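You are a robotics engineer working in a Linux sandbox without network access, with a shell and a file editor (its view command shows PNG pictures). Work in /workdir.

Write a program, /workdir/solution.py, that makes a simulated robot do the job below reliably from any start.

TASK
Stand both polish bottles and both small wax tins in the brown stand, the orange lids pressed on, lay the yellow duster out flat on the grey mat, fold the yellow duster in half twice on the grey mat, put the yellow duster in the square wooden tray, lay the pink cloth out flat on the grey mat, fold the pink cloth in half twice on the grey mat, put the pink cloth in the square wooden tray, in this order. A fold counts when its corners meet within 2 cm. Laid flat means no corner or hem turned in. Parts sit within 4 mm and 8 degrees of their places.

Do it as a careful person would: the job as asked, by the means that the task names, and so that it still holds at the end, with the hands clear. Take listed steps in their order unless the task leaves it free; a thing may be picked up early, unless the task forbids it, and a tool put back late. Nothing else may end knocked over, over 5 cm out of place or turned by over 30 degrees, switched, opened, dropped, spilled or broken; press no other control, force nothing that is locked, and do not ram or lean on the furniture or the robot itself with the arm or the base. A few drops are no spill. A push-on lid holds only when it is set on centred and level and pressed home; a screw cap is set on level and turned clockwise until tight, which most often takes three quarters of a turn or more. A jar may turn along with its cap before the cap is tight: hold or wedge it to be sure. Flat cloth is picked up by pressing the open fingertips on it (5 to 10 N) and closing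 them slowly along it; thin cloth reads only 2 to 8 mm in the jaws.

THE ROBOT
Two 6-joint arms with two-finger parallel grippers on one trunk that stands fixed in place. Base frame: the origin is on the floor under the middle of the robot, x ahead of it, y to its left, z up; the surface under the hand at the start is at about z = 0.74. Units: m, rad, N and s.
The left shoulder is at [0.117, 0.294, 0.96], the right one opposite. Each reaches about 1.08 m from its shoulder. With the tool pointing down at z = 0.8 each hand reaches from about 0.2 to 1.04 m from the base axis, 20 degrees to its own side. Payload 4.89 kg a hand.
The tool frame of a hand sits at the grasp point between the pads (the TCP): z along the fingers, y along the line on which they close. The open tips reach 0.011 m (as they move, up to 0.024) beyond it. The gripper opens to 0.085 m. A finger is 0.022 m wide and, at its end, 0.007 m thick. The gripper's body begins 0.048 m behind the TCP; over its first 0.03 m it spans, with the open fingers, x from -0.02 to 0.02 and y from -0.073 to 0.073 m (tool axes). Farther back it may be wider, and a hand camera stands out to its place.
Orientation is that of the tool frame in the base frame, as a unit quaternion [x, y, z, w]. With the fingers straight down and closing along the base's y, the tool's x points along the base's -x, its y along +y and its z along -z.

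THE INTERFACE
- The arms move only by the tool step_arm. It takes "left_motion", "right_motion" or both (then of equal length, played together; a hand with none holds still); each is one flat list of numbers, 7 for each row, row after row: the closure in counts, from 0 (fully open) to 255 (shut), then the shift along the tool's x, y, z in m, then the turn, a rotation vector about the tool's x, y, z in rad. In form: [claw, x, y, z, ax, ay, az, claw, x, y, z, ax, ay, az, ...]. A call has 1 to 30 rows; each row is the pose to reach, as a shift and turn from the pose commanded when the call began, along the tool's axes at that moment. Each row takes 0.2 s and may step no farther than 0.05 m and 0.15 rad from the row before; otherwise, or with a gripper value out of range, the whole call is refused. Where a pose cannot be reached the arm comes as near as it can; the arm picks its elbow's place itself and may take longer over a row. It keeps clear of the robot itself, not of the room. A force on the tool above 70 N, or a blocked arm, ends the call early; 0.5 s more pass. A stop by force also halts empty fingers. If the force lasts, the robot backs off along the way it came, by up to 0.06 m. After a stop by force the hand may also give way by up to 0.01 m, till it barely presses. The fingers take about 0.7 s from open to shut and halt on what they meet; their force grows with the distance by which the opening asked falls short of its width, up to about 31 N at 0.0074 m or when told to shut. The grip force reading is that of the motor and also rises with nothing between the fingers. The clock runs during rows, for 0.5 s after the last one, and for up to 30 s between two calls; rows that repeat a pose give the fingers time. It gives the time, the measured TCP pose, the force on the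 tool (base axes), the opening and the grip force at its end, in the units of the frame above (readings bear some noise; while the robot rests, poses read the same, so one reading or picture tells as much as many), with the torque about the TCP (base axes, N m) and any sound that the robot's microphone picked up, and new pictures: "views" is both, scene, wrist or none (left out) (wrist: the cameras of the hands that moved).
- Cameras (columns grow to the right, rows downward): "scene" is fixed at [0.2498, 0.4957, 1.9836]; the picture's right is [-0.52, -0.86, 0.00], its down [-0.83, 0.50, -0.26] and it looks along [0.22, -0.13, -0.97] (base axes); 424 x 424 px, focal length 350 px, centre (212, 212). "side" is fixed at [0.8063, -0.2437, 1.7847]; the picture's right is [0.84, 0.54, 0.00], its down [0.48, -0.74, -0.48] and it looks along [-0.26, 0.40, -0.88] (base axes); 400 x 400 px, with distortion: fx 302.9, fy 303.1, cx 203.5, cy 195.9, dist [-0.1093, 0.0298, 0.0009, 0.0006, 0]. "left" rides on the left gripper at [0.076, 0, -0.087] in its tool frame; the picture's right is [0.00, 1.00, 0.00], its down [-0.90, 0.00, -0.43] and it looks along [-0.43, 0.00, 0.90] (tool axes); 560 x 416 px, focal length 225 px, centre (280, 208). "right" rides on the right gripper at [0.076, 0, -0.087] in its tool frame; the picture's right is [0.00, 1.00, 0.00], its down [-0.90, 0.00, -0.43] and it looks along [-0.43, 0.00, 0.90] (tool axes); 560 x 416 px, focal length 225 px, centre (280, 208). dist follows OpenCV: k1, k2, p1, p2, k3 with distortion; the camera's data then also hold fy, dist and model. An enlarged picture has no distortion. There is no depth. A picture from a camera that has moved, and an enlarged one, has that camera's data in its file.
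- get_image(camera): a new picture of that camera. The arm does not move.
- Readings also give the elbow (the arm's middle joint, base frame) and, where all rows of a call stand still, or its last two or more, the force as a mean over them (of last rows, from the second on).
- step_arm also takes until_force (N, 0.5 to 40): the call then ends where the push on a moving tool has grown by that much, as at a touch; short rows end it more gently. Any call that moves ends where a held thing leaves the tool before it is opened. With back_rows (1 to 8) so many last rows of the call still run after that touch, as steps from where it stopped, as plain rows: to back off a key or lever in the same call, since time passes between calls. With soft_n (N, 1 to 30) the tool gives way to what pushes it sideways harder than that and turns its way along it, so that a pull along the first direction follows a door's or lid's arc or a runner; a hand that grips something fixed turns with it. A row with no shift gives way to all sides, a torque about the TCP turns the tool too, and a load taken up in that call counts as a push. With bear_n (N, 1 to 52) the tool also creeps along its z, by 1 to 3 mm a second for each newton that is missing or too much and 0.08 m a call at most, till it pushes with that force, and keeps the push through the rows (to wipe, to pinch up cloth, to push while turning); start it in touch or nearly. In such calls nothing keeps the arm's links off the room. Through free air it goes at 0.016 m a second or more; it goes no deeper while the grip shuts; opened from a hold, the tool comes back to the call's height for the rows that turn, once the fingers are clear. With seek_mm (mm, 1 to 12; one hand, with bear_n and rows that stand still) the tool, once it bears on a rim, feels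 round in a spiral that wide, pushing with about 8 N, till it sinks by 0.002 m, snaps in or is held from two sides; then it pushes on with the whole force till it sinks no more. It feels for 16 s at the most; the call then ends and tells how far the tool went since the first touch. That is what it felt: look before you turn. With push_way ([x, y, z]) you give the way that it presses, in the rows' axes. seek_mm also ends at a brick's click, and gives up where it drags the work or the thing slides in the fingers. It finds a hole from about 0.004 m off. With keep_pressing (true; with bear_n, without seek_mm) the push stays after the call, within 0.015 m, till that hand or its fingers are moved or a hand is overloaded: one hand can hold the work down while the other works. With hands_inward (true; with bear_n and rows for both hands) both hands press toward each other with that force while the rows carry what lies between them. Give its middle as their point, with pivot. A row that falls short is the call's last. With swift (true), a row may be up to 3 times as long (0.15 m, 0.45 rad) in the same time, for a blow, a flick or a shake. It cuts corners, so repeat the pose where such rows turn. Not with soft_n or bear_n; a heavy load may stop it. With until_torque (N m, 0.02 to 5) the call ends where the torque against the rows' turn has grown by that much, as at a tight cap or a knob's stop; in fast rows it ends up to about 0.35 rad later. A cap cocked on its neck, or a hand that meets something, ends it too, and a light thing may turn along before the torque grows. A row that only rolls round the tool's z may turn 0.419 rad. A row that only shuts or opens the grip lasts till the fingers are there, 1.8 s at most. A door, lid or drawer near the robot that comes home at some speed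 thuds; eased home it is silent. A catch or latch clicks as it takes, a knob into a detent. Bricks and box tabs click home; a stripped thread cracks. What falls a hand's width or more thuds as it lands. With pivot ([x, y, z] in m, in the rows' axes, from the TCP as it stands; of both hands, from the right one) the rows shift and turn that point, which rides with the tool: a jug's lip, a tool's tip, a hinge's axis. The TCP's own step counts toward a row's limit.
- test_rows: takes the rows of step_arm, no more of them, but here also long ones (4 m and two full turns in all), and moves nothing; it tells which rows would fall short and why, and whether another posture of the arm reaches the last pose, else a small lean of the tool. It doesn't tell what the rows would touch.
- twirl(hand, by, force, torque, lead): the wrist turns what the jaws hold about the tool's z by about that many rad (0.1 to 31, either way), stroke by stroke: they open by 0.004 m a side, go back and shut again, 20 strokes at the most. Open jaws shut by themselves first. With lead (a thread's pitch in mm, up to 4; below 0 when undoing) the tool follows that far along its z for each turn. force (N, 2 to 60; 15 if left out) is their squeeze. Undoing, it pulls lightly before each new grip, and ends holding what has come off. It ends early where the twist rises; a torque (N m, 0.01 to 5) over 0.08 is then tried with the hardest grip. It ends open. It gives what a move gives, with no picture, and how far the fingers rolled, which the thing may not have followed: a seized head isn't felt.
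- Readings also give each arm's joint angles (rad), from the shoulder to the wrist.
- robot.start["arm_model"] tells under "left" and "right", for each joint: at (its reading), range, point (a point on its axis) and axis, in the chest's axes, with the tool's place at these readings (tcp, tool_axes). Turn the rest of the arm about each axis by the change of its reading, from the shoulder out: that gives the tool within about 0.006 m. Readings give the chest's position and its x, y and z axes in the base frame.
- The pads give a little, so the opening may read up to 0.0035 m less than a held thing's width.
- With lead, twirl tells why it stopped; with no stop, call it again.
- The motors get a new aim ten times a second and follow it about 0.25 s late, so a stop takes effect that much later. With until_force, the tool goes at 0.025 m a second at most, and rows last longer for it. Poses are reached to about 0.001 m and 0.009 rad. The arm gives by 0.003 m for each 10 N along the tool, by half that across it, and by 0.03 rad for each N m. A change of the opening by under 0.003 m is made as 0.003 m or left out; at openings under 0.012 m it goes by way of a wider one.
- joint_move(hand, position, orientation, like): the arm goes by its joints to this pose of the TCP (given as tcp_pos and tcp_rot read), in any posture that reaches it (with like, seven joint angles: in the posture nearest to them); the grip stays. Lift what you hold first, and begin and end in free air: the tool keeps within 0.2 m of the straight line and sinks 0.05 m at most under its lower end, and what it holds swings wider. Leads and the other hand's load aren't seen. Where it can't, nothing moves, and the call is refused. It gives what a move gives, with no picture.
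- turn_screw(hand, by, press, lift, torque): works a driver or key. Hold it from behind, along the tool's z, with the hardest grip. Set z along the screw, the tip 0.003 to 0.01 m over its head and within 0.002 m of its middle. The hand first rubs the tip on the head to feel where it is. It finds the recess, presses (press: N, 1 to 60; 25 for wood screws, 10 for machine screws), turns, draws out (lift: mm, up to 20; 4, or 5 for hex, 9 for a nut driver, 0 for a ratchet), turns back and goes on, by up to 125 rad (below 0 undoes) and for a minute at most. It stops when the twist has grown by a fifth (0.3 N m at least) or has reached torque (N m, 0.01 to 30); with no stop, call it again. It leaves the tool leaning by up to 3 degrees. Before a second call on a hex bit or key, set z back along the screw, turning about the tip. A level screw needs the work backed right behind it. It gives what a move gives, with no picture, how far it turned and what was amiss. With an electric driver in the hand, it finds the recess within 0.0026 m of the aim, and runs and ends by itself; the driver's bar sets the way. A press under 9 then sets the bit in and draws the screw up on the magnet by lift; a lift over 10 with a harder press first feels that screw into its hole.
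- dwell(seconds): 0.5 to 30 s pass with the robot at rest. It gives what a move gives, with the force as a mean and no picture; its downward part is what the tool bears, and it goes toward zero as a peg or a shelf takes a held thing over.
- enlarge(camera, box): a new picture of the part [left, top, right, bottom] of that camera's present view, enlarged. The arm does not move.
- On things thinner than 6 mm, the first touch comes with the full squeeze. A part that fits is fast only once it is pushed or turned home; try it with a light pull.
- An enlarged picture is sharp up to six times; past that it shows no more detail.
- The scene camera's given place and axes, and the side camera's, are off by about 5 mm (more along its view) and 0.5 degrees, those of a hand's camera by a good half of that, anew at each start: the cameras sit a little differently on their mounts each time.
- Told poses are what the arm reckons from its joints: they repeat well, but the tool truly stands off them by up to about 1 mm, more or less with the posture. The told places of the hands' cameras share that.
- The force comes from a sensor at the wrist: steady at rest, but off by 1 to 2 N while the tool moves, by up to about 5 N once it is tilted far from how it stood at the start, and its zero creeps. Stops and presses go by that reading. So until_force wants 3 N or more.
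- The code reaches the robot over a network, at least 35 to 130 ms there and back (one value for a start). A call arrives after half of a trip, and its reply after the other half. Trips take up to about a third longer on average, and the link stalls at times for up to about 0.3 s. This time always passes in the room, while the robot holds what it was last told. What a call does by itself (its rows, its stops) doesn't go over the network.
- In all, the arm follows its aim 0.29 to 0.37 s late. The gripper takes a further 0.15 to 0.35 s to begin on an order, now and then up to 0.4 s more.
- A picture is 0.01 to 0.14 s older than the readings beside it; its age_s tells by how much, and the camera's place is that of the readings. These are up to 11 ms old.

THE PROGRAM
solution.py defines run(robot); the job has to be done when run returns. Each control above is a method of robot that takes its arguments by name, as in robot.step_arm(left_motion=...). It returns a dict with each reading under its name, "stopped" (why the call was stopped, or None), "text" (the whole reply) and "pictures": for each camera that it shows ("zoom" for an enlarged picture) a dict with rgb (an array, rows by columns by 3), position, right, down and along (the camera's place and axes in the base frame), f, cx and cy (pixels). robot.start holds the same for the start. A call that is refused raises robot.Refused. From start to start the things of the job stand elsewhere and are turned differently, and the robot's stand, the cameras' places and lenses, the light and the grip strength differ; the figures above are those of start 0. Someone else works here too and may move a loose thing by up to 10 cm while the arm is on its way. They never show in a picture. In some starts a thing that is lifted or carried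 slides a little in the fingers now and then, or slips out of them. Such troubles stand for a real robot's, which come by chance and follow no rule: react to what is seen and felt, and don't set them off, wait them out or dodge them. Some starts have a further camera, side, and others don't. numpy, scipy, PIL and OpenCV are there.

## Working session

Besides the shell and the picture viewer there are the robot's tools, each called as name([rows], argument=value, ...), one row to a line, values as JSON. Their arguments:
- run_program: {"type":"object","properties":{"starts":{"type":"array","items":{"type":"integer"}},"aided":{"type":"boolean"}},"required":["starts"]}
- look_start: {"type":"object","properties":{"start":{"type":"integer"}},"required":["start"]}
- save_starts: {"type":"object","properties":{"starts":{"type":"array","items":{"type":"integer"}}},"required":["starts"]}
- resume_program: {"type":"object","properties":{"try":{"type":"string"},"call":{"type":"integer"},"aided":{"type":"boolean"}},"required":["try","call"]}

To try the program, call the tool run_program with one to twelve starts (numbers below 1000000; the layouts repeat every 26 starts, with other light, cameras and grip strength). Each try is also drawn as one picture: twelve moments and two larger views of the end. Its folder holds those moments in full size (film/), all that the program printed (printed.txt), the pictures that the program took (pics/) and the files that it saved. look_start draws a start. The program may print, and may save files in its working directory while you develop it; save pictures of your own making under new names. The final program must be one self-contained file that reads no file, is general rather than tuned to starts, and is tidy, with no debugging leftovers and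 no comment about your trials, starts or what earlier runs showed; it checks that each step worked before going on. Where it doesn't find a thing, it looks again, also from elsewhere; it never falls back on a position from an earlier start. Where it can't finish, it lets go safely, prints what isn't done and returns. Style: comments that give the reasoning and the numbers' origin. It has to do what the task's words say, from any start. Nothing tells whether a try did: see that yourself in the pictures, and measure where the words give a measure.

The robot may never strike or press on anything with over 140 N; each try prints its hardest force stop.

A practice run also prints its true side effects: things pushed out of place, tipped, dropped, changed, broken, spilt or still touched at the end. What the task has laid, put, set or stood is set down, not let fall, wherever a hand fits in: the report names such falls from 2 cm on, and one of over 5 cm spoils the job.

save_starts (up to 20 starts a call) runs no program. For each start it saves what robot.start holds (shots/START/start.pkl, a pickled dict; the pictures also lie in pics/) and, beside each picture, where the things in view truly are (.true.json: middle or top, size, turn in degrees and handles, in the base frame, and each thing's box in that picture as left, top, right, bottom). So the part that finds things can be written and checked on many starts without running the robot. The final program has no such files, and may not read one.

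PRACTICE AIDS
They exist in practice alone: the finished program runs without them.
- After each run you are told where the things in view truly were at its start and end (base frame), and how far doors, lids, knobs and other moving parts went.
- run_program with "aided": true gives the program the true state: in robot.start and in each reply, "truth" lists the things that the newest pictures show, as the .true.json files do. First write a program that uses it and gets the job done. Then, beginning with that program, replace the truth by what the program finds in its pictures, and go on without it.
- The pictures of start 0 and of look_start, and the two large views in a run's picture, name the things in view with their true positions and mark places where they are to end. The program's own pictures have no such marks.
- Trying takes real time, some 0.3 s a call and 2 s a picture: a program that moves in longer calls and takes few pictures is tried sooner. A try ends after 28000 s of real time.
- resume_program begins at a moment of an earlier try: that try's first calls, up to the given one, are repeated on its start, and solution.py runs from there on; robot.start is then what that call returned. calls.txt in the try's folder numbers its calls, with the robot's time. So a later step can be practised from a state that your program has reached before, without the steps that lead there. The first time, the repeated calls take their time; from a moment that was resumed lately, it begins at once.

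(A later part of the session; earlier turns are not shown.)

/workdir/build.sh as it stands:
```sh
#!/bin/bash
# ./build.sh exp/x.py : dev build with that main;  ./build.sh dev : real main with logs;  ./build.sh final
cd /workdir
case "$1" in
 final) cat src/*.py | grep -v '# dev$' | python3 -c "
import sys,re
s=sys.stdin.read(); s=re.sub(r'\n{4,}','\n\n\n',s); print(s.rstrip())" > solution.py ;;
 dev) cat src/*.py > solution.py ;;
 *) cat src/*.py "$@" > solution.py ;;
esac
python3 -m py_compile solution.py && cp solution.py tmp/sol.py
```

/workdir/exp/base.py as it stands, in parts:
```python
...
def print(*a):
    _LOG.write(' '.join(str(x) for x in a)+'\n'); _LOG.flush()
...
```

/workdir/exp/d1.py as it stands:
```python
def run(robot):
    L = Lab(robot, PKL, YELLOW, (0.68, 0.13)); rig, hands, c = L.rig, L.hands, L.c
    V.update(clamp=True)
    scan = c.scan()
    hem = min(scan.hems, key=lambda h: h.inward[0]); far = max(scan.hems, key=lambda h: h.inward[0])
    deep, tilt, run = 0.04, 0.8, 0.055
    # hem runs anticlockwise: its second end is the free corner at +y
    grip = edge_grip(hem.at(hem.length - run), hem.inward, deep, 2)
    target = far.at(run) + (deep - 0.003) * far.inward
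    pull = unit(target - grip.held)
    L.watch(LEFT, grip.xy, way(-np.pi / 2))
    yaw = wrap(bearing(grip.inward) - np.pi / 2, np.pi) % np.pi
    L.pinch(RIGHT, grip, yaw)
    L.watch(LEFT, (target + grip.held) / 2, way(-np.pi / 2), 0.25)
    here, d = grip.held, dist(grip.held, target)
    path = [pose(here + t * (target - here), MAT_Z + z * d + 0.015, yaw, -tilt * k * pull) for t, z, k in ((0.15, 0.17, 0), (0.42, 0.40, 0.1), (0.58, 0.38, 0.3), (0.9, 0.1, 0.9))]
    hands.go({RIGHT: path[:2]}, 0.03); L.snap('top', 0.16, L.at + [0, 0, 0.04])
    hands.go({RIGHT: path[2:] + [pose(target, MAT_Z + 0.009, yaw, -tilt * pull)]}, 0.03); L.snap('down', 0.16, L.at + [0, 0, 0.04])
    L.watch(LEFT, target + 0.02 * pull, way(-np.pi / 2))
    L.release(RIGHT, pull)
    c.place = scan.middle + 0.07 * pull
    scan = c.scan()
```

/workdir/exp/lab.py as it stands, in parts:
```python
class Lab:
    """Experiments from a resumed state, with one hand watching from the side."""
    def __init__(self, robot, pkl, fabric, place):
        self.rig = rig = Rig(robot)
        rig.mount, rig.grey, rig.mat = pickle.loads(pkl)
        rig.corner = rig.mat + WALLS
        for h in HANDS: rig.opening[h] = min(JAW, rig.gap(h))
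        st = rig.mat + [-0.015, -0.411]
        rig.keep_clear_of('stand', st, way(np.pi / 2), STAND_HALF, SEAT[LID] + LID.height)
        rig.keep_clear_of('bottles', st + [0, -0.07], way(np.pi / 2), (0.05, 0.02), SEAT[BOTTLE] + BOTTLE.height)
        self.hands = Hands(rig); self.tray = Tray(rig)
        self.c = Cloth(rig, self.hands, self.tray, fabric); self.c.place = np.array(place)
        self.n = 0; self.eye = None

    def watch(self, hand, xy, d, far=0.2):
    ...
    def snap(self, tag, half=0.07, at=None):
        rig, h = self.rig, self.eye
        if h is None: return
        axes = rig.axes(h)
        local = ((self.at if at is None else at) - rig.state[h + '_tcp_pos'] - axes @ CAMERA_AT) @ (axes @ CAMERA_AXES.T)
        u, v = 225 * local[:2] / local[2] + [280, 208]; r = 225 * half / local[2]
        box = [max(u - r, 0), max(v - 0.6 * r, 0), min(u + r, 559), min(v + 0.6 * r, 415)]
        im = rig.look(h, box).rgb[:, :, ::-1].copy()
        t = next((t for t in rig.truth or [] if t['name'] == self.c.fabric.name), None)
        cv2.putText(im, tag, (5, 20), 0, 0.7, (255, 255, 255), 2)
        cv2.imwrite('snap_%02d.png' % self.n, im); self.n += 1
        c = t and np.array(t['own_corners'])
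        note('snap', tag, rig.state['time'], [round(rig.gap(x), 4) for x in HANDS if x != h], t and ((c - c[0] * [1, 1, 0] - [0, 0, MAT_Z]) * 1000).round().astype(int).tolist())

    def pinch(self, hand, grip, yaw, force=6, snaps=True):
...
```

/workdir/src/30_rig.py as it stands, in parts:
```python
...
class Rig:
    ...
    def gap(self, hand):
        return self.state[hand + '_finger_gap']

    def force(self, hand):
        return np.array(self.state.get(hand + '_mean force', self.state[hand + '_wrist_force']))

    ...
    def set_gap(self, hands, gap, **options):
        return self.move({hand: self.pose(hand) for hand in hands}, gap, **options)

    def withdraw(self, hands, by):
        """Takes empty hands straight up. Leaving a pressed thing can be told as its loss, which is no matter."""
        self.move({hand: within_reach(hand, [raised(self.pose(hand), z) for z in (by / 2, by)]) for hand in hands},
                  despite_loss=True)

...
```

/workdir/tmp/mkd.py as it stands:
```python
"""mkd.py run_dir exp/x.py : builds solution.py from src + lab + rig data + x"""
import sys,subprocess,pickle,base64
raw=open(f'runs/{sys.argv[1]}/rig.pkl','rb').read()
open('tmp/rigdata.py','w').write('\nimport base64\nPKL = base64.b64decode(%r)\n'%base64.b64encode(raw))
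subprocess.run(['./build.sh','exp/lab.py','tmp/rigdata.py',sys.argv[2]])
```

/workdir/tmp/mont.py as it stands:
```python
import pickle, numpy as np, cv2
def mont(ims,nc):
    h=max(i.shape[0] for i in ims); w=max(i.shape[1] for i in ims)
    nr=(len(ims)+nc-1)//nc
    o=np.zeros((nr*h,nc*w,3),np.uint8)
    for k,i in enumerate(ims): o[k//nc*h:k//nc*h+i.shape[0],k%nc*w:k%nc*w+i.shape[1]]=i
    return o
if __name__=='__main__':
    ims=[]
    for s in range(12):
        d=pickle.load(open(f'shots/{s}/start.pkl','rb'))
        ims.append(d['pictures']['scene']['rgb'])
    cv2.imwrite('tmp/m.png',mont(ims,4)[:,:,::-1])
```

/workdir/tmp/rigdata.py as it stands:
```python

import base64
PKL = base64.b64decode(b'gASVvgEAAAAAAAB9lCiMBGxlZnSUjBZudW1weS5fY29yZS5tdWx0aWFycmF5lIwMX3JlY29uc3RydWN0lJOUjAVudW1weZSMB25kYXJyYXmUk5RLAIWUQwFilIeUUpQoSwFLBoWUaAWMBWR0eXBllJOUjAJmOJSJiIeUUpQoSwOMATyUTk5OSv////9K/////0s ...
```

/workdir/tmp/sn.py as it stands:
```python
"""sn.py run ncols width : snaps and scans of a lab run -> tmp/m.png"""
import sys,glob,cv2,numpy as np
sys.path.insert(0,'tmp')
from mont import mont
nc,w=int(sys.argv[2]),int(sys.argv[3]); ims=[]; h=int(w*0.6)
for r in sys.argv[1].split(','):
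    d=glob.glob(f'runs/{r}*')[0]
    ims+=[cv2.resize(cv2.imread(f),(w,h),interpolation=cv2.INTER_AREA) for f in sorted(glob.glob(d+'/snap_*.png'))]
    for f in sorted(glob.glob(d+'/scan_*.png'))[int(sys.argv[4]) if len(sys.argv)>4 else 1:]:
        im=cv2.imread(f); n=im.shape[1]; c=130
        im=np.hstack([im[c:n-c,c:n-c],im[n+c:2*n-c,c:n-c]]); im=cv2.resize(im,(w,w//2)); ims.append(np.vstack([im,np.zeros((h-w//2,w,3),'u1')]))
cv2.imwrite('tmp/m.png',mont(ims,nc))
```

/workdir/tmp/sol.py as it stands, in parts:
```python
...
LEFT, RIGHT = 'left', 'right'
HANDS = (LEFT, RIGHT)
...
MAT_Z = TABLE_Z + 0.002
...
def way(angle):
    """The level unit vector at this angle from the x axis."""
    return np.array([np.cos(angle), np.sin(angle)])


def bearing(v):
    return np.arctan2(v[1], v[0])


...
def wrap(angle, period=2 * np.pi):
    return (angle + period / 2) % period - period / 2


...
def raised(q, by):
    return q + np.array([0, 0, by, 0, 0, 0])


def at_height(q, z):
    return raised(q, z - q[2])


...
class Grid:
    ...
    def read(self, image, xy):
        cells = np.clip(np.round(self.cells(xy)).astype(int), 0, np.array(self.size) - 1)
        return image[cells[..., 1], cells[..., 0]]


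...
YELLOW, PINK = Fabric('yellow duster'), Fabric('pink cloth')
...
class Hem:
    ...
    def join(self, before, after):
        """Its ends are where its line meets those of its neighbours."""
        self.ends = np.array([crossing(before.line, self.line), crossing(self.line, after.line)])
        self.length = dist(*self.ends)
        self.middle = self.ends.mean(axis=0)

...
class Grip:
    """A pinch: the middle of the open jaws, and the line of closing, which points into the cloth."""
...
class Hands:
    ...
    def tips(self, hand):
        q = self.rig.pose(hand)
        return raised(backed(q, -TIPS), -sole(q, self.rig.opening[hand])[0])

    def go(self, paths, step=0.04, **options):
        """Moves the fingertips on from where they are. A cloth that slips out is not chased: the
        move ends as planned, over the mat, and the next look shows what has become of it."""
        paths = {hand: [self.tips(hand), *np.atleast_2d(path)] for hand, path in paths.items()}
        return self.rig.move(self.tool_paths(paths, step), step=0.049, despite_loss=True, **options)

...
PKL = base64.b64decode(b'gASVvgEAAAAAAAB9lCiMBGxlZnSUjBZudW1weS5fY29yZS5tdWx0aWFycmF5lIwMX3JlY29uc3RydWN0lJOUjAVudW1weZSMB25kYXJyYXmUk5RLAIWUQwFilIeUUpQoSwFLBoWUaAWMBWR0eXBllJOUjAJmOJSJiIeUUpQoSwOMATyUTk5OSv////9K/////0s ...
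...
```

```bash
cd /workdir; cut -c1-220 runs/019*/log.txt; python3 tmp/sn.py 019 4 380
```

```text
scan y 1 413.6 15 area 0.0461 open 0.52 e1 16 e2 304 [0.05, 0.01, 0.01, 0.5, 0.03] [[0.526, 0.234, 0.746], [0.819, 0.236, 0.744], [0.83, 0.224, 0.746], [0.535, 0.225, 0.743]]
snap pressed 428.0 [0.0473] [[0, 0, 4], [293, 2, 2], [304, -10, 4], [9, -9, 1]]
snap closing 430.1 [0.0208] [[0, 0, 4], [293, 1, 2], [305, -11, 3], [9, -9, 1]]
snap closing 432.0 [0.0] [[0, 0, 4], [285, -1, 3], [296, -13, 8], [10, -9, 1]]
snap lifted 433.7 [0.0] [[0, 0, 4], [287, 0, 2], [299, -12, 5], [10, -9, 1]]
snap top 438.0 [0.0] [[0, 0, 4], [287, 0, 2], [299, -12, 5], [10, -9, 1]]
snap down 440.5 [0.0] [[0, 0, 4], [287, 0, 2], [299, -12, 5], [10, -9, 1]]
snap laid 443.0 [0.0] [[0, 0, 4], [287, 0, 2], [299, -12, 5], [10, -9, 1]]
snap opened 444.8 [0.0141] [[0, 0, 4], [287, 0, 2], [299, -12, 5], [10, -9, 1]]
snap gone 447.9 [0.0141] [[0, 0, 4], [287, 0, 2], [299, -12, 5], [10, -9, 1]]
snap later 449.2 [0.0141] [[0, 0, 4], [287, 0, 2], [299, -12, 5], [10, -9, 1]]
scan y 2 464.9 119 area 0.0437 open 0.51 e1 17 e2 299 [0.02, 0.0, 0.0, 0.46, 0.07] [[0.536, 0.237, 0.746], [0.823, 0.237, 0.744], [0.835, 0.225, 0.747], [0.546, 0.228, 0.743]]
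```

View /workdir/tmp/m.png

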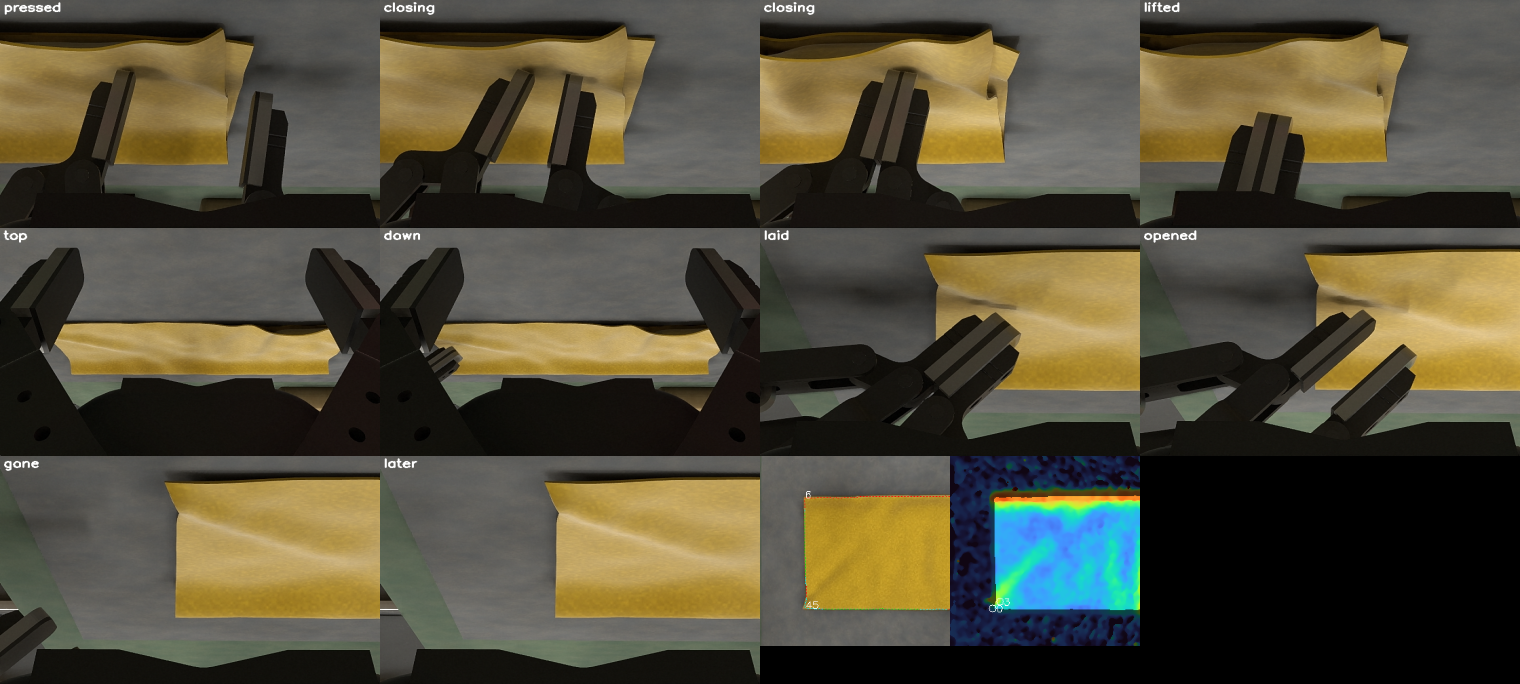

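```bash
cd /workdir; sed -i 's/im = rig.look(h, box).rgb\[:, :, ::-1\].copy()/im = rig.look(h, box).rgb[::-1, ::-1, ::-1].copy()/' exp/lab.py
python3 - <<'EOF'
p='exp/lab.py'; s=open(p).read()
s=s.replace("[round(rig.gap(x), 4) for x in HANDS if x != h],","[(round(rig.gap(x), 4), self.hands.tips(x)[:3].round(4), rig.force(x)) for x in HANDS if x != h][0],")
open(p,'w').write(s)
p='exp/d1.py'; s=open(p).read()
s=s.replace('LEFT','XX').replace('RIGHT','LEFT').replace('XX','RIGHT').replace('way(-np.pi / 2)','way(np.pi / 2)').replace(" % np.pi\n","\n")
s=s.replace("yaw = wrap(bearing(grip.inward) - np.pi / 2, np.pi)","yaw = -np.pi / 2 + wrap(bearing(grip.inward), np.pi)")
open(p,'w').write(s)
EOF
python3 tmp/mkd.py 017_start1 exp/d1.py
```

```text
(no output)
```

resume_program(try="017_start1", call=230, aided=true)

```text
start 1: the program ran to its end; ended at 465 s after 43 calls; force stops 0; side effects: none; picture: runs/020_start1/film.png
truly, at the start (base frame, m): small wax tin middle [0.49, -0.154, 0.758], turned -113.0 degrees; polish bottle middle [0.591, -0.221, 0.783], turned 154.0 degrees; small wax tin middle [0.478, -0.073, 0.758], turned -165.0 degrees; polish bottle middle [0.575, -0.33, 0.783], turned -5.0 degrees; orange tin lid middle [0.567, -0.112, 0.747], turned -169.0 degrees; orange tin lid middle [0.643, -0.133, 0.747], turned -80.0 degrees; yellow duster middle [0.531, 0.687, 0.758], its own corners [[0.51, 0.57, 0.741], [0.57, 0.651, 0.741], [0.497, 0.799, 0.749], [0.545, 0.599, 0.75]], 20% lying open; grey mat top [0.755, 0.205, 0.742], turned -90.0 degrees; cloth tray top [0.936, -0.217, 0.747], turned -91.0 degrees; pink cloth middle [0.806, 0.578, 0.761], its own corners [[0.834, 0.679, 0.741], [0.806, 0.602, 0.741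], [0.798, 0.528, 0.781], [0.788, 0.659, 0.742]], 24% lying open; brown polish stand middle [0.74, -0.206, 0.755], turned -90.0 degrees
truly, at the end (base frame, m): small wax tin middle [0.741, -0.184, 0.772], turned -114.0 degrees; polish bottle middle [0.74, -0.247, 0.797], turned 156.0 degrees; small wax tin middle [0.741, -0.115, 0.772], turned -164.0 degrees; polish bottle middle [0.74, -0.306, 0.797], turned -8.0 degrees; orange tin lid middle [0.741, -0.115, 0.786], turned -171.0 degrees; orange tin lid middle [0.741, -0.183, 0.787], turned -16.0 degrees; yellow duster middle [0.551, 0.167, 0.749], its own corners [[0.478, 0.238, 0.746], [0.439, 0.203, 0.749], [0.599, 0.294, 0.743], [0.492, 0.23, 0.743]], 35% lying open; grey mat top [0.755, 0.205, 0.742], turned -90.0 degrees; cloth tray top [0.936, -0.217, 0.747], turned -91.0 degrees; pink cloth middle [0.806, 0.578, 0.761], its own corners [[0.834, 0.679, 0.741], [0.806, 0.602, 0.741], [0.798, 0.528, 0.781], [0.788, 0.659, 0.742]], 24% lying open; brown polish stand middle [0.74, -0.206, 0.755], turned -90.0 degrees; orange t-shirt middle [0.705, -0.544, 0.752], its own corners (two of the hem, then the upper outer ends) [[0.511, -0.541, 0.745], [0.507, -0.554, 0.765], [0.659, -0.626, 0.759], [0.654, -0.464, 0.759]], the middle of its top edge [0.815, -0.558, 0.759], 37% lying open; square wooden tray middle [0.936, -0.217, 0.757], turned -91.0 degrees
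```

```bash
cd /workdir; cut -c1-220 runs/020*/log.txt | sed 's/array//g'; python3 tmp/sn.py 020 4 380
```

```text
scan y 1 413.6 17 area 0.0460 open 0.52 e1 16 e2 304 [0.05, 0.01, 0.01, 0.54, 0.04] [[0.526, 0.234, 0.746], [0.819, 0.236, 0.744], [0.83, 0.224, 0.746], [0.535, 0.225, 0.743]]
snap pressed 427.2 (0.0477, ([0.8114, 0.1833, 0.7391]), ([0.2 , 1.43, 4.67])) [[0, 0, 4], [293, 2, 2], [304, -10, 4], [9, -9, 1]]
snap closing 429.4 (0.0199, ([0.7996, 0.1834, 0.7423]), ([1.8, 1. , 5. ])) [[0, 0, 4], [289, -5, 13], [281, -23, 15], [9, -9, 1]]
snap closing 431.2 (0.008, ([0.7873, 0.1841, 0.7433]), ([2.1, 0.7, 5.9])) [[0, 0, 4], [278, -10, 6], [258, -19, 2], [9, -9, 1]]
snap lifted 432.9 (0.008, ([0.7868, 0.1842, 0.766 ]), ([0.7, 1.1, 1.3])) [[0, 0, 4], [280, -10, 33], [267, -17, 20], [9, -9, 1]]
  travel -0.006 1
snap top 437.2 (0.008, ([0.695 , 0.1825, 0.8455]), ([0.7, 1.2, 1.1])) [[0, 0, 4], [186, -10, 119], [290, -13, 13], [9, -9, 1]]
snap down 439.9 (0.008, ([0.5672, 0.182 , 0.7514]), ([1.7, 0.4, 1.5])) [[0, 0, 4], [44, -12, 38], [234, 13, 1], [9, -9, 1]]
snap laid 442.4 (0.008, ([0.5671, 0.1816, 0.7506]), ([1.4, 0.3, 1.7])) [[0, 0, 4], [43, -11, 38], [234, 14, 1], [9, -8, 1]]
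snap opened 444.1 (0.0141, ([0.5673, 0.1816, 0.7497]), ([1. , 0.2, 1.1])) [[0, 0, 4], [37, -4, 35], [234, 13, 1], [9, -9, 1]]
snap gone 447.2 (0.0141, ([0.5026, 0.1806, 0.7793]), ([1.3, 0.2, 1.1])) [[0, 0, 4], [29, -9, 58], [181, 39, 1], [13, -8, 1]]
snap later 448.6 (0.0141, ([0.5024, 0.1806, 0.8595]), ([0.8, 0.1, 0.8])) [[0, 0, 4], [28, -9, 137], [114, 55, 1], [14, -8, 1]]
scan y 2 464.5 186 area 0.0308 open 0.35 e1 125 e2 184 [0.0, 0.01, 0.31, 0.73, 0.55, 0.09] [[0.478, 0.238, 0.746], [0.439, 0.203, 0.749], [0.599, 0.294, 0.743], [0.492, 0.23, 0.743]]
```

View /workdir/tmp/m.png

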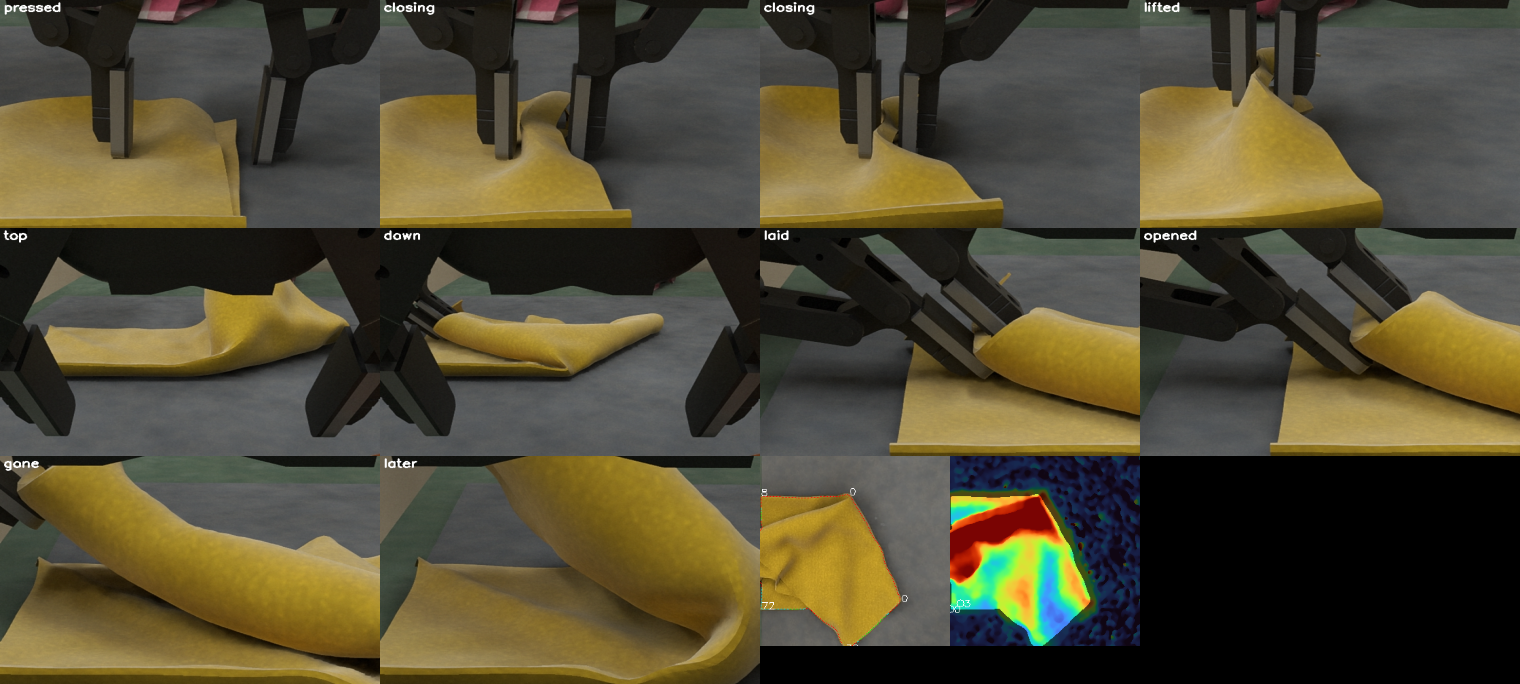

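```bash
cd /workdir; python3 -c "
import cv2,numpy as np
ims=[cv2.imread('runs/020_start1/snap_%02d.png'%i) for i in (1,3,6,9)]
print([i.shape for i in ims])
ims=[cv2.resize(i,(780,468),interpolation=cv2.INTER_CUBIC) for i in ims]
cv2.imwrite('tmp/m.png',np.clip(np.vstack([np.hstack(ims[:2]),np.hstack(ims[2:])])*1.4,0,255).astype('u1'))"
```

```text
[(416, 560, 3), (416, 560, 3), (416, 560, 3), (416, 560, 3)]
```

View /workdir/tmp/m.png

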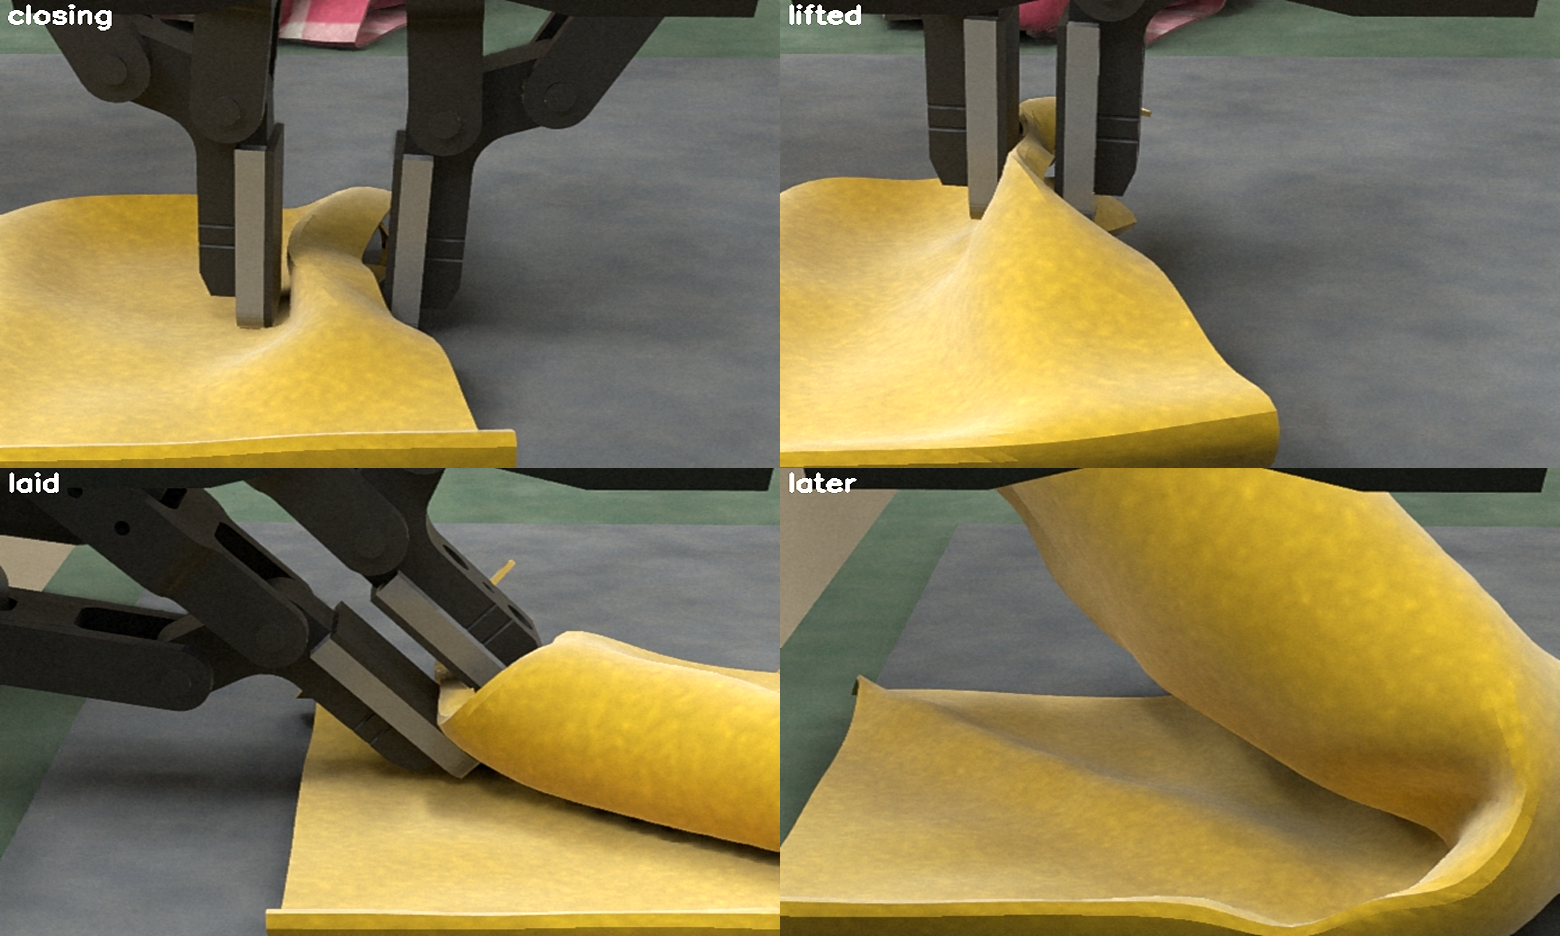

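```bash
cd /workdir; sed -i 's/h=int(w\*0.6)/h=int(w*0.74)/' tmp/sn.py; sed -i 's/0.6 \* r/0.74 * r/g' exp/lab.py; cat > exp/d2.py <<'EOF'


def run(robot):
    L = Lab(robot, PKL, YELLOW, (0.68, 0.13)); rig, hands, c = L.rig, L.hands, L.c
    for x, force, gap in ((0.678, 20, 0.045), (0.60, 10, 0.045), (0.75, 4, 0.045)):
        grip = Grip(np.array([x, 0.20]), way(0), gap)
        L.watch(LEFT, grip.xy, way(-np.pi / 2))
        L.pinch(RIGHT, grip, np.pi / 2, force, snaps=False)
        hands.go({RIGHT: raised(hands.tips(RIGHT), 0.035)}, 0.02)
        L.snap('up %d' % force, 0.09, L.at + [0, 0, 0.015])
        hands.go({RIGHT: at_height(hands.tips(RIGHT), MAT_Z + 0.003)}, 0.02)
        rig.set_gap([RIGHT], gap + 0.01, despite_loss=True)
        L.snap('open')
        rig.withdraw([RIGHT], 0.06)
        L.snap('left')
EOF
python3 tmp/mkd.py 017_start1 exp/d2.py
```

```text
(no output)
```

resume_program(try="017_start1", call=230, aided=true)

```text
start 1: the program ran to its end; ended at 497 s after 45 calls; force stops 0; side effects: none; picture: runs/021_start1/film.png
truly, at the start (base frame, m): small wax tin middle [0.49, -0.154, 0.758], turned -113.0 degrees; polish bottle middle [0.591, -0.221, 0.783], turned 154.0 degrees; small wax tin middle [0.478, -0.073, 0.758], turned -165.0 degrees; polish bottle middle [0.575, -0.33, 0.783], turned -5.0 degrees; orange tin lid middle [0.567, -0.112, 0.747], turned -169.0 degrees; orange tin lid middle [0.643, -0.133, 0.747], turned -80.0 degrees; yellow duster middle [0.531, 0.687, 0.758], its own corners [[0.51, 0.57, 0.741], [0.57, 0.651, 0.741], [0.497, 0.799, 0.749], [0.545, 0.599, 0.75]], 20% lying open; grey mat top [0.755, 0.205, 0.742], turned -90.0 degrees; cloth tray top [0.936, -0.217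, 0.747], turned -91.0 degrees; pink cloth middle [0.806, 0.578, 0.761], its own corners [[0.834, 0.679, 0.741], [0.806, 0.602, 0.741], [0.798, 0.528, 0.781], [0.788, 0.659, 0.742]], 24% lying open; brown polish stand middle [0.74, -0.206, 0.755], turned -90.0 degrees
truly, at the end (base frame, m): small wax tin middle [0.741, -0.184, 0.772], turned -114.0 degrees; polish bottle middle [0.74, -0.247, 0.797], turned 156.0 degrees; small wax tin middle [0.741, -0.115, 0.772], turned -164.0 degrees; polish bottle middle [0.74, -0.306, 0.797], turned -8.0 degrees; orange tin lid middle [0.741, -0.115, 0.786], turned -171.0 degrees; orange tin lid middle [0.741, -0.183, 0.787], turned -16.0 degrees; yellow duster middle [0.696, 0.176, 0.747], its own corners [[0.576, 0.257, 0.745], [0.807, 0.253, 0.743], [0.851, 0.23, 0.75], [0.563, 0.257, 0.743]], 48% lying open; grey mat top [0.755, 0.205, 0.742], turned -90.0 degrees; cloth tray top [0.936, -0.217, 0.747], turned -91.0 degrees; pink cloth middle [0.806, 0.578, 0.761], its own corners [[0.834, 0.679, 0.741], [0.806, 0.602, 0.741], [0.798, 0.528, 0.781], [0.788, 0.659, 0.742]], 24% lying open; brown polish stand middle [0.74, -0.206, 0.755], turned -90.0 degrees
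```

```bash
cd /workdir; cut -c1-220 runs/021*/log.txt | sed 's/array//g'; python3 tmp/sn.py 021 4 380
```

```text
snap lifted 429.1 (0.0023, ([0.6784, 0.2004, 0.7577]), ([-0.3,  0.4, -0.5])) [[0, 0, 4], [237, -11, 1], [252, -21, 5], [0, -17, 1]]
snap up 20 430.4 (0.0023, ([0.6784, 0.2005, 0.7931]), ([-0.1, -0.1, -0.3])) [[0, 0, 1], [203, -17, 1], [234, -30, 9], [-17, -25, 1]]
snap open 433.4 (0.0556, ([0.6785, 0.2008, 0.7446]), ([-0.66, -0.03,  0.32])) [[0, 0, 1], [208, -28, 1], [240, -42, 8], [-15, -26, 1]]
snap left 434.8 (0.0556, ([0.6784, 0.2007, 0.8045]), ([-0.5,  0.4, -0.9])) [[0, 0, 1], [211, -27, 1], [243, -41, 8], [-14, -25, 1]]
snap lifted 455.4 (0.0071, ([0.5995, 0.2001, 0.7642]), ([-0.4,  0.3, -0.7])) [[0, 0, 18], [226, -5, 1], [256, -21, 8], [14, -7, 1]]
snap up 10 456.7 (0.0071, ([0.5992, 0.1994, 0.7989]), ([-0.3,  0.3, -0.4])) [[0, 0, 51], [223, -8, 1], [253, -24, 8], [-15, -12, 1]]
snap open 459.9 (0.0548, ([0.5996, 0.1998, 0.745 ]), ([-0.09,  0.43,  0.32])) [[0, 0, 3], [234, -1, 1], [264, -17, 8], [-13, 3, 1]]
snap left 461.2 (0.0548, ([0.5995, 0.1994, 0.8056]), ([ 0. ,  0.4, -0.4])) [[0, 0, 3], [234, -3, 1], [264, -19, 8], [-13, 1, 1]]
snap lifted 491.2 (0.0, ([0.7502, 0.2002, 0.7665]), ([-0.3,  0.3, -0.7])) [[0, 0, 3], [250, -9, 1], [276, -28, 9], [-14, 1, 1]]
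snap up 4 492.5 (0.0, ([0.7504, 0.2003, 0.801 ]), ([-0.2,  0.3, -0.2])) [[0, 0, 3], [250, -9, 1], [276, -28, 9], [-14, 1, 1]]
snap open 495.6 (0.0556, ([0.7501, 0.2002, 0.7428]), ([ 0.  , -0.07, -0.09])) [[0, 0, 3], [233, -5, 1], [274, -27, 8], [-13, 0, 1]]
snap left 496.9 (0.0556, ([0.75  , 0.2002, 0.8019]), ([-0.1,  0.1, -0.7])) [[0, 0, 3], [231, -4, 1], [275, -27, 8], [-13, 0, 1]]
```

View /workdir/tmp/m.png

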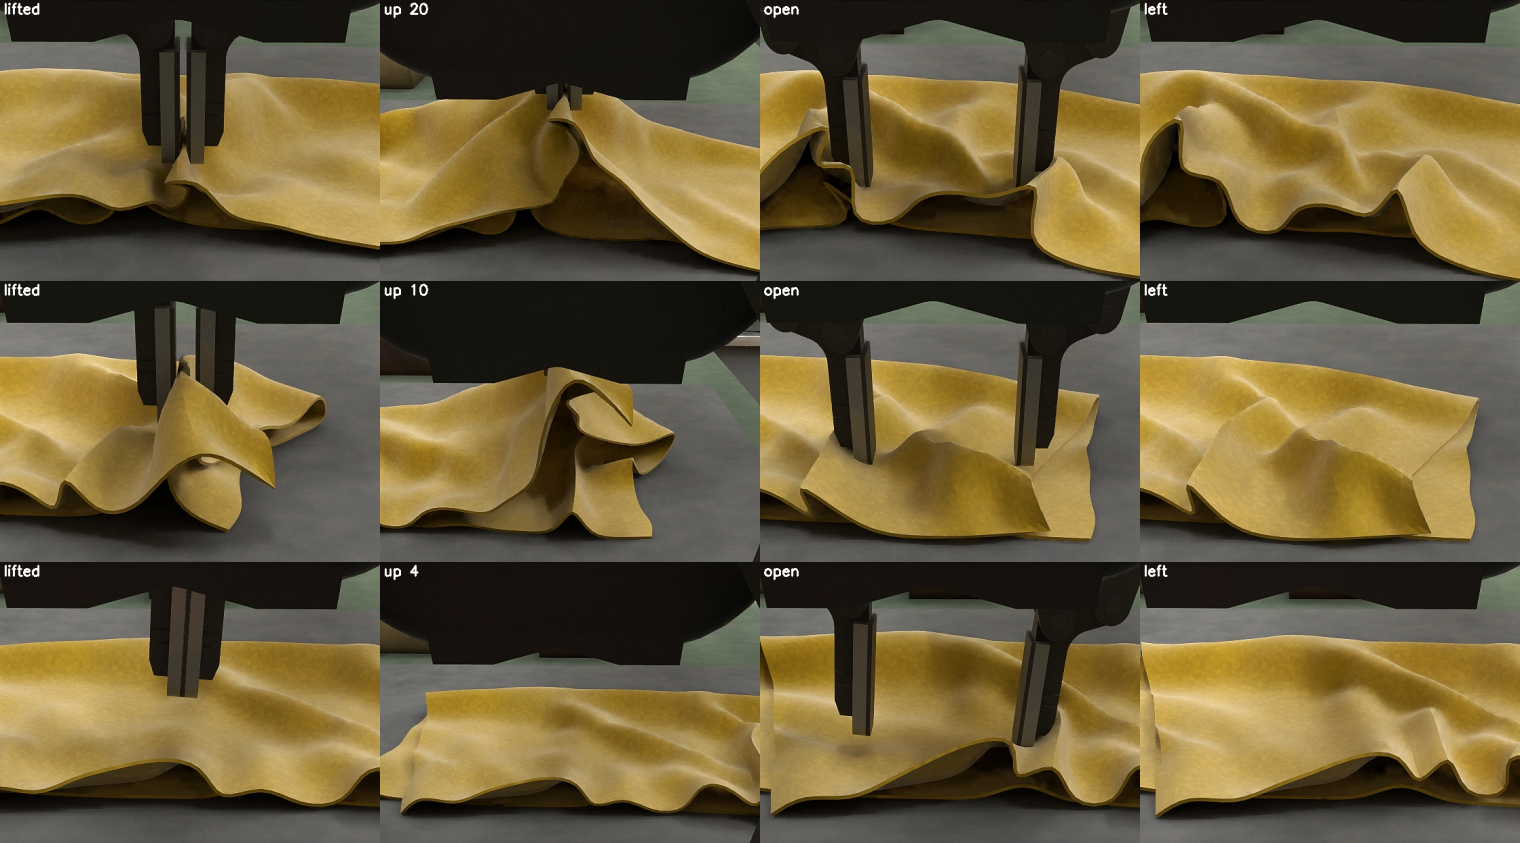

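```bash
cd /workdir; python3 - <<'EOF'
import re,glob,collections
D=collections.defaultdict(list)
for f in sorted(glob.glob('runs/017*/log.txt')):
    act=None
    for l in open(f):
        if l.startswith('CLOTH'): cl="'clamp': True" in l
        if l.startswith(('PAIR','ONE','FOLD','STOW')): act=l.split()[0]+(l.split()[1] if l.startswith('FOLD1') else '')+('W' if 'True' in l else '')
        if l.startswith('  lifted'):
            g=[float(x) for x in re.findall(r'\(([\d.]+),',l)]
            D[act,cl]+=g
for k in sorted(D): print(k,' '.join('%.1f'%(x*1000) for x in sorted(D[k])))
EOF
grep -B1 -A3 'the force' runs/017_start{2,9}/log.txt | cut -c1-260 | head -30
```

```text
('FOLD1A', False) 1.9 1.9 2.3 2.3 2.3 2.5 2.5 2.5 2.5 2.6
('FOLD1A', True) 2.3 2.3 2.3 2.3 2.3 2.3 2.3 2.3 2.3 2.3
('FOLD1B', False) 1.9 2.1 2.1 2.1 2.1 2.3 2.3 2.6
('FOLD1B', True) 1.5 2.0 2.1 2.3 2.3 2.3 2.5 2.5 2.9 2.9 2.9 9.2
('FOLD2', False) 2.7 2.8 2.9 2.9 3.1 3.2 3.2 4.4 4.7 5.9 8.0 8.7
('FOLD2', True) 2.3 2.5 2.7 3.2 3.2 3.5 4.0 4.1 4.7 4.8 7.2 8.0 11.3
('ONE', False) 0.0 1.9 2.0 2.3 2.3 2.3 2.3 2.4 2.4 2.5 2.7 2.7 2.9 3.0 3.2 3.6 3.6 3.6 4.8
('ONE', True) 0.0 0.0 0.0 1.2 1.6 1.7 1.9 2.1 2.1 2.1 2.3 2.3 2.4 2.5 2.7 2.7 2.8 2.9 2.9 2.9 3.1 3.5 3.6 3.6 3.9
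('PAIR', False) 1.3 1.6 1.6 1.6 1.7 1.7 1.9 1.9 1.9 1.9 1.9 1.9 1.9 1.9 2.1 2.1 2.1 2.1 2.1 2.1 2.1 2.1 2.1 2.1 2.1 2.1 2.1 2.3 2.3 2.3 2.3 2.3 2.3 2.3 2.3 2.3 2.3 2.3 2.3 2.3 2.4 2.4 2.4 2.4 2.4 2.4 2.4 2.4 2.4 2.4 2.4 2.6 2.6 2.6 2.6 2.6 2.6 2.7 2.7 2.7 2.8 2.8 2.8 2.8 2.8 2.8 3.1 3.2 3.6 4.8 10.1 10.7
('PAIR', True) 1.5 1.5 1.5 1.6 1.9 1.9 1.9 2.0 2.0 2.0 2.0 2.0 2.0 2.1 2.1 2.1 2.3 2.3 2.3 2.3 2.3 2.3 2.3 2.3 2.3 2.3 2.3 2.3 2.3 2.3 2.3 2.3 2.4 2.4 2.4 2.4 2.4 2.5 2.5 2.5 2.5 2.7 2.7 2.7 2.7 2.7 2.9 2.9 2.9 2.9 2.9 2.9 2.9 2.9 2.9 3.1 3.1 3.1 3.1 3.1 3.2 3.2 3.2 3.2 3.2 5.2
('PAIRW', False) 0.0 1.6 1.6 1.7 1.9 2.0 2.1 2.3 2.3 2.4 2.4 2.5 2.5 2.5 2.6 2.6 2.6 2.6
('PAIRW', True) 2.0 2.1 2.1 2.3 2.3 2.3 2.3 2.3 2.3 2.3 2.3 2.5 2.9 2.9 2.9 2.9 2.9 3.1
('STOW', False) 3.1 3.2 3.4 3.6 3.6 3.9 3.9 4.5 4.5 4.6 6.3 6.4
('STOW', True) 2.3 2.9 3.2 3.5 3.6 3.6 3.6 3.7 4.0 4.0 4.0 4.4 4.7 4.9 6.7 8.0
runs/017_start2/log.txt-ONE ['left'] [0. 1.]
runs/017_start2/log.txt:  !! 212.8 ['stops so far: 1, the hardest at 70 N', 'stopped in row 2 (left hand): the force on the tool passed its limit at 70 N (the readings are from after the stop); the commanded pose is now the measured one']
runs/017_start2/log.txt:TROUBLE stopped in row 2 (left hand): the force on the tool passed its limit at 70 N (the readings are from after the stop); the commanded pose is now the measured one
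runs/017_start2/log.txt-  !! 216.3 ['stops so far: 1, the hardest at 70 N']
runs/017_start2/log.txt-  !! 218.3 ['stops so far: 1, the hardest at 70 N']
runs/017_start2/log.txt-  !! 220.3 ['stops so far: 1, the hardest at 70 N']
--
runs/017_start9/log.txt-  bear 413.7 [(np.float64(0.7404), np.float64(5.08))]
runs/017_start9/log.txt:  !! 416.2 ['stops so far: 1, the hardest at 70 N', 'stopped in row 10 (left hand): the force on the tool passed its limit at 70 N (the readings are from after the stop); the commanded pose is now the measured one']
runs/017_start9/log.txt:TROUBLE stopped in row 10 (left hand): the force on the tool passed its limit at 70 N (the readings are from after the stop); the commanded pose is now the measured one
runs/017_start9/log.txt-  !! 417.8 ['stops so far: 1, the hardest at 70 N']
runs/017_start9/log.txt-  !! 419.2 ['stops so far: 1, the hardest at 70 N']
runs/017_start9/log.txt-  !! 422.6 ['stops so far: 1, the hardest at 70 N']
```

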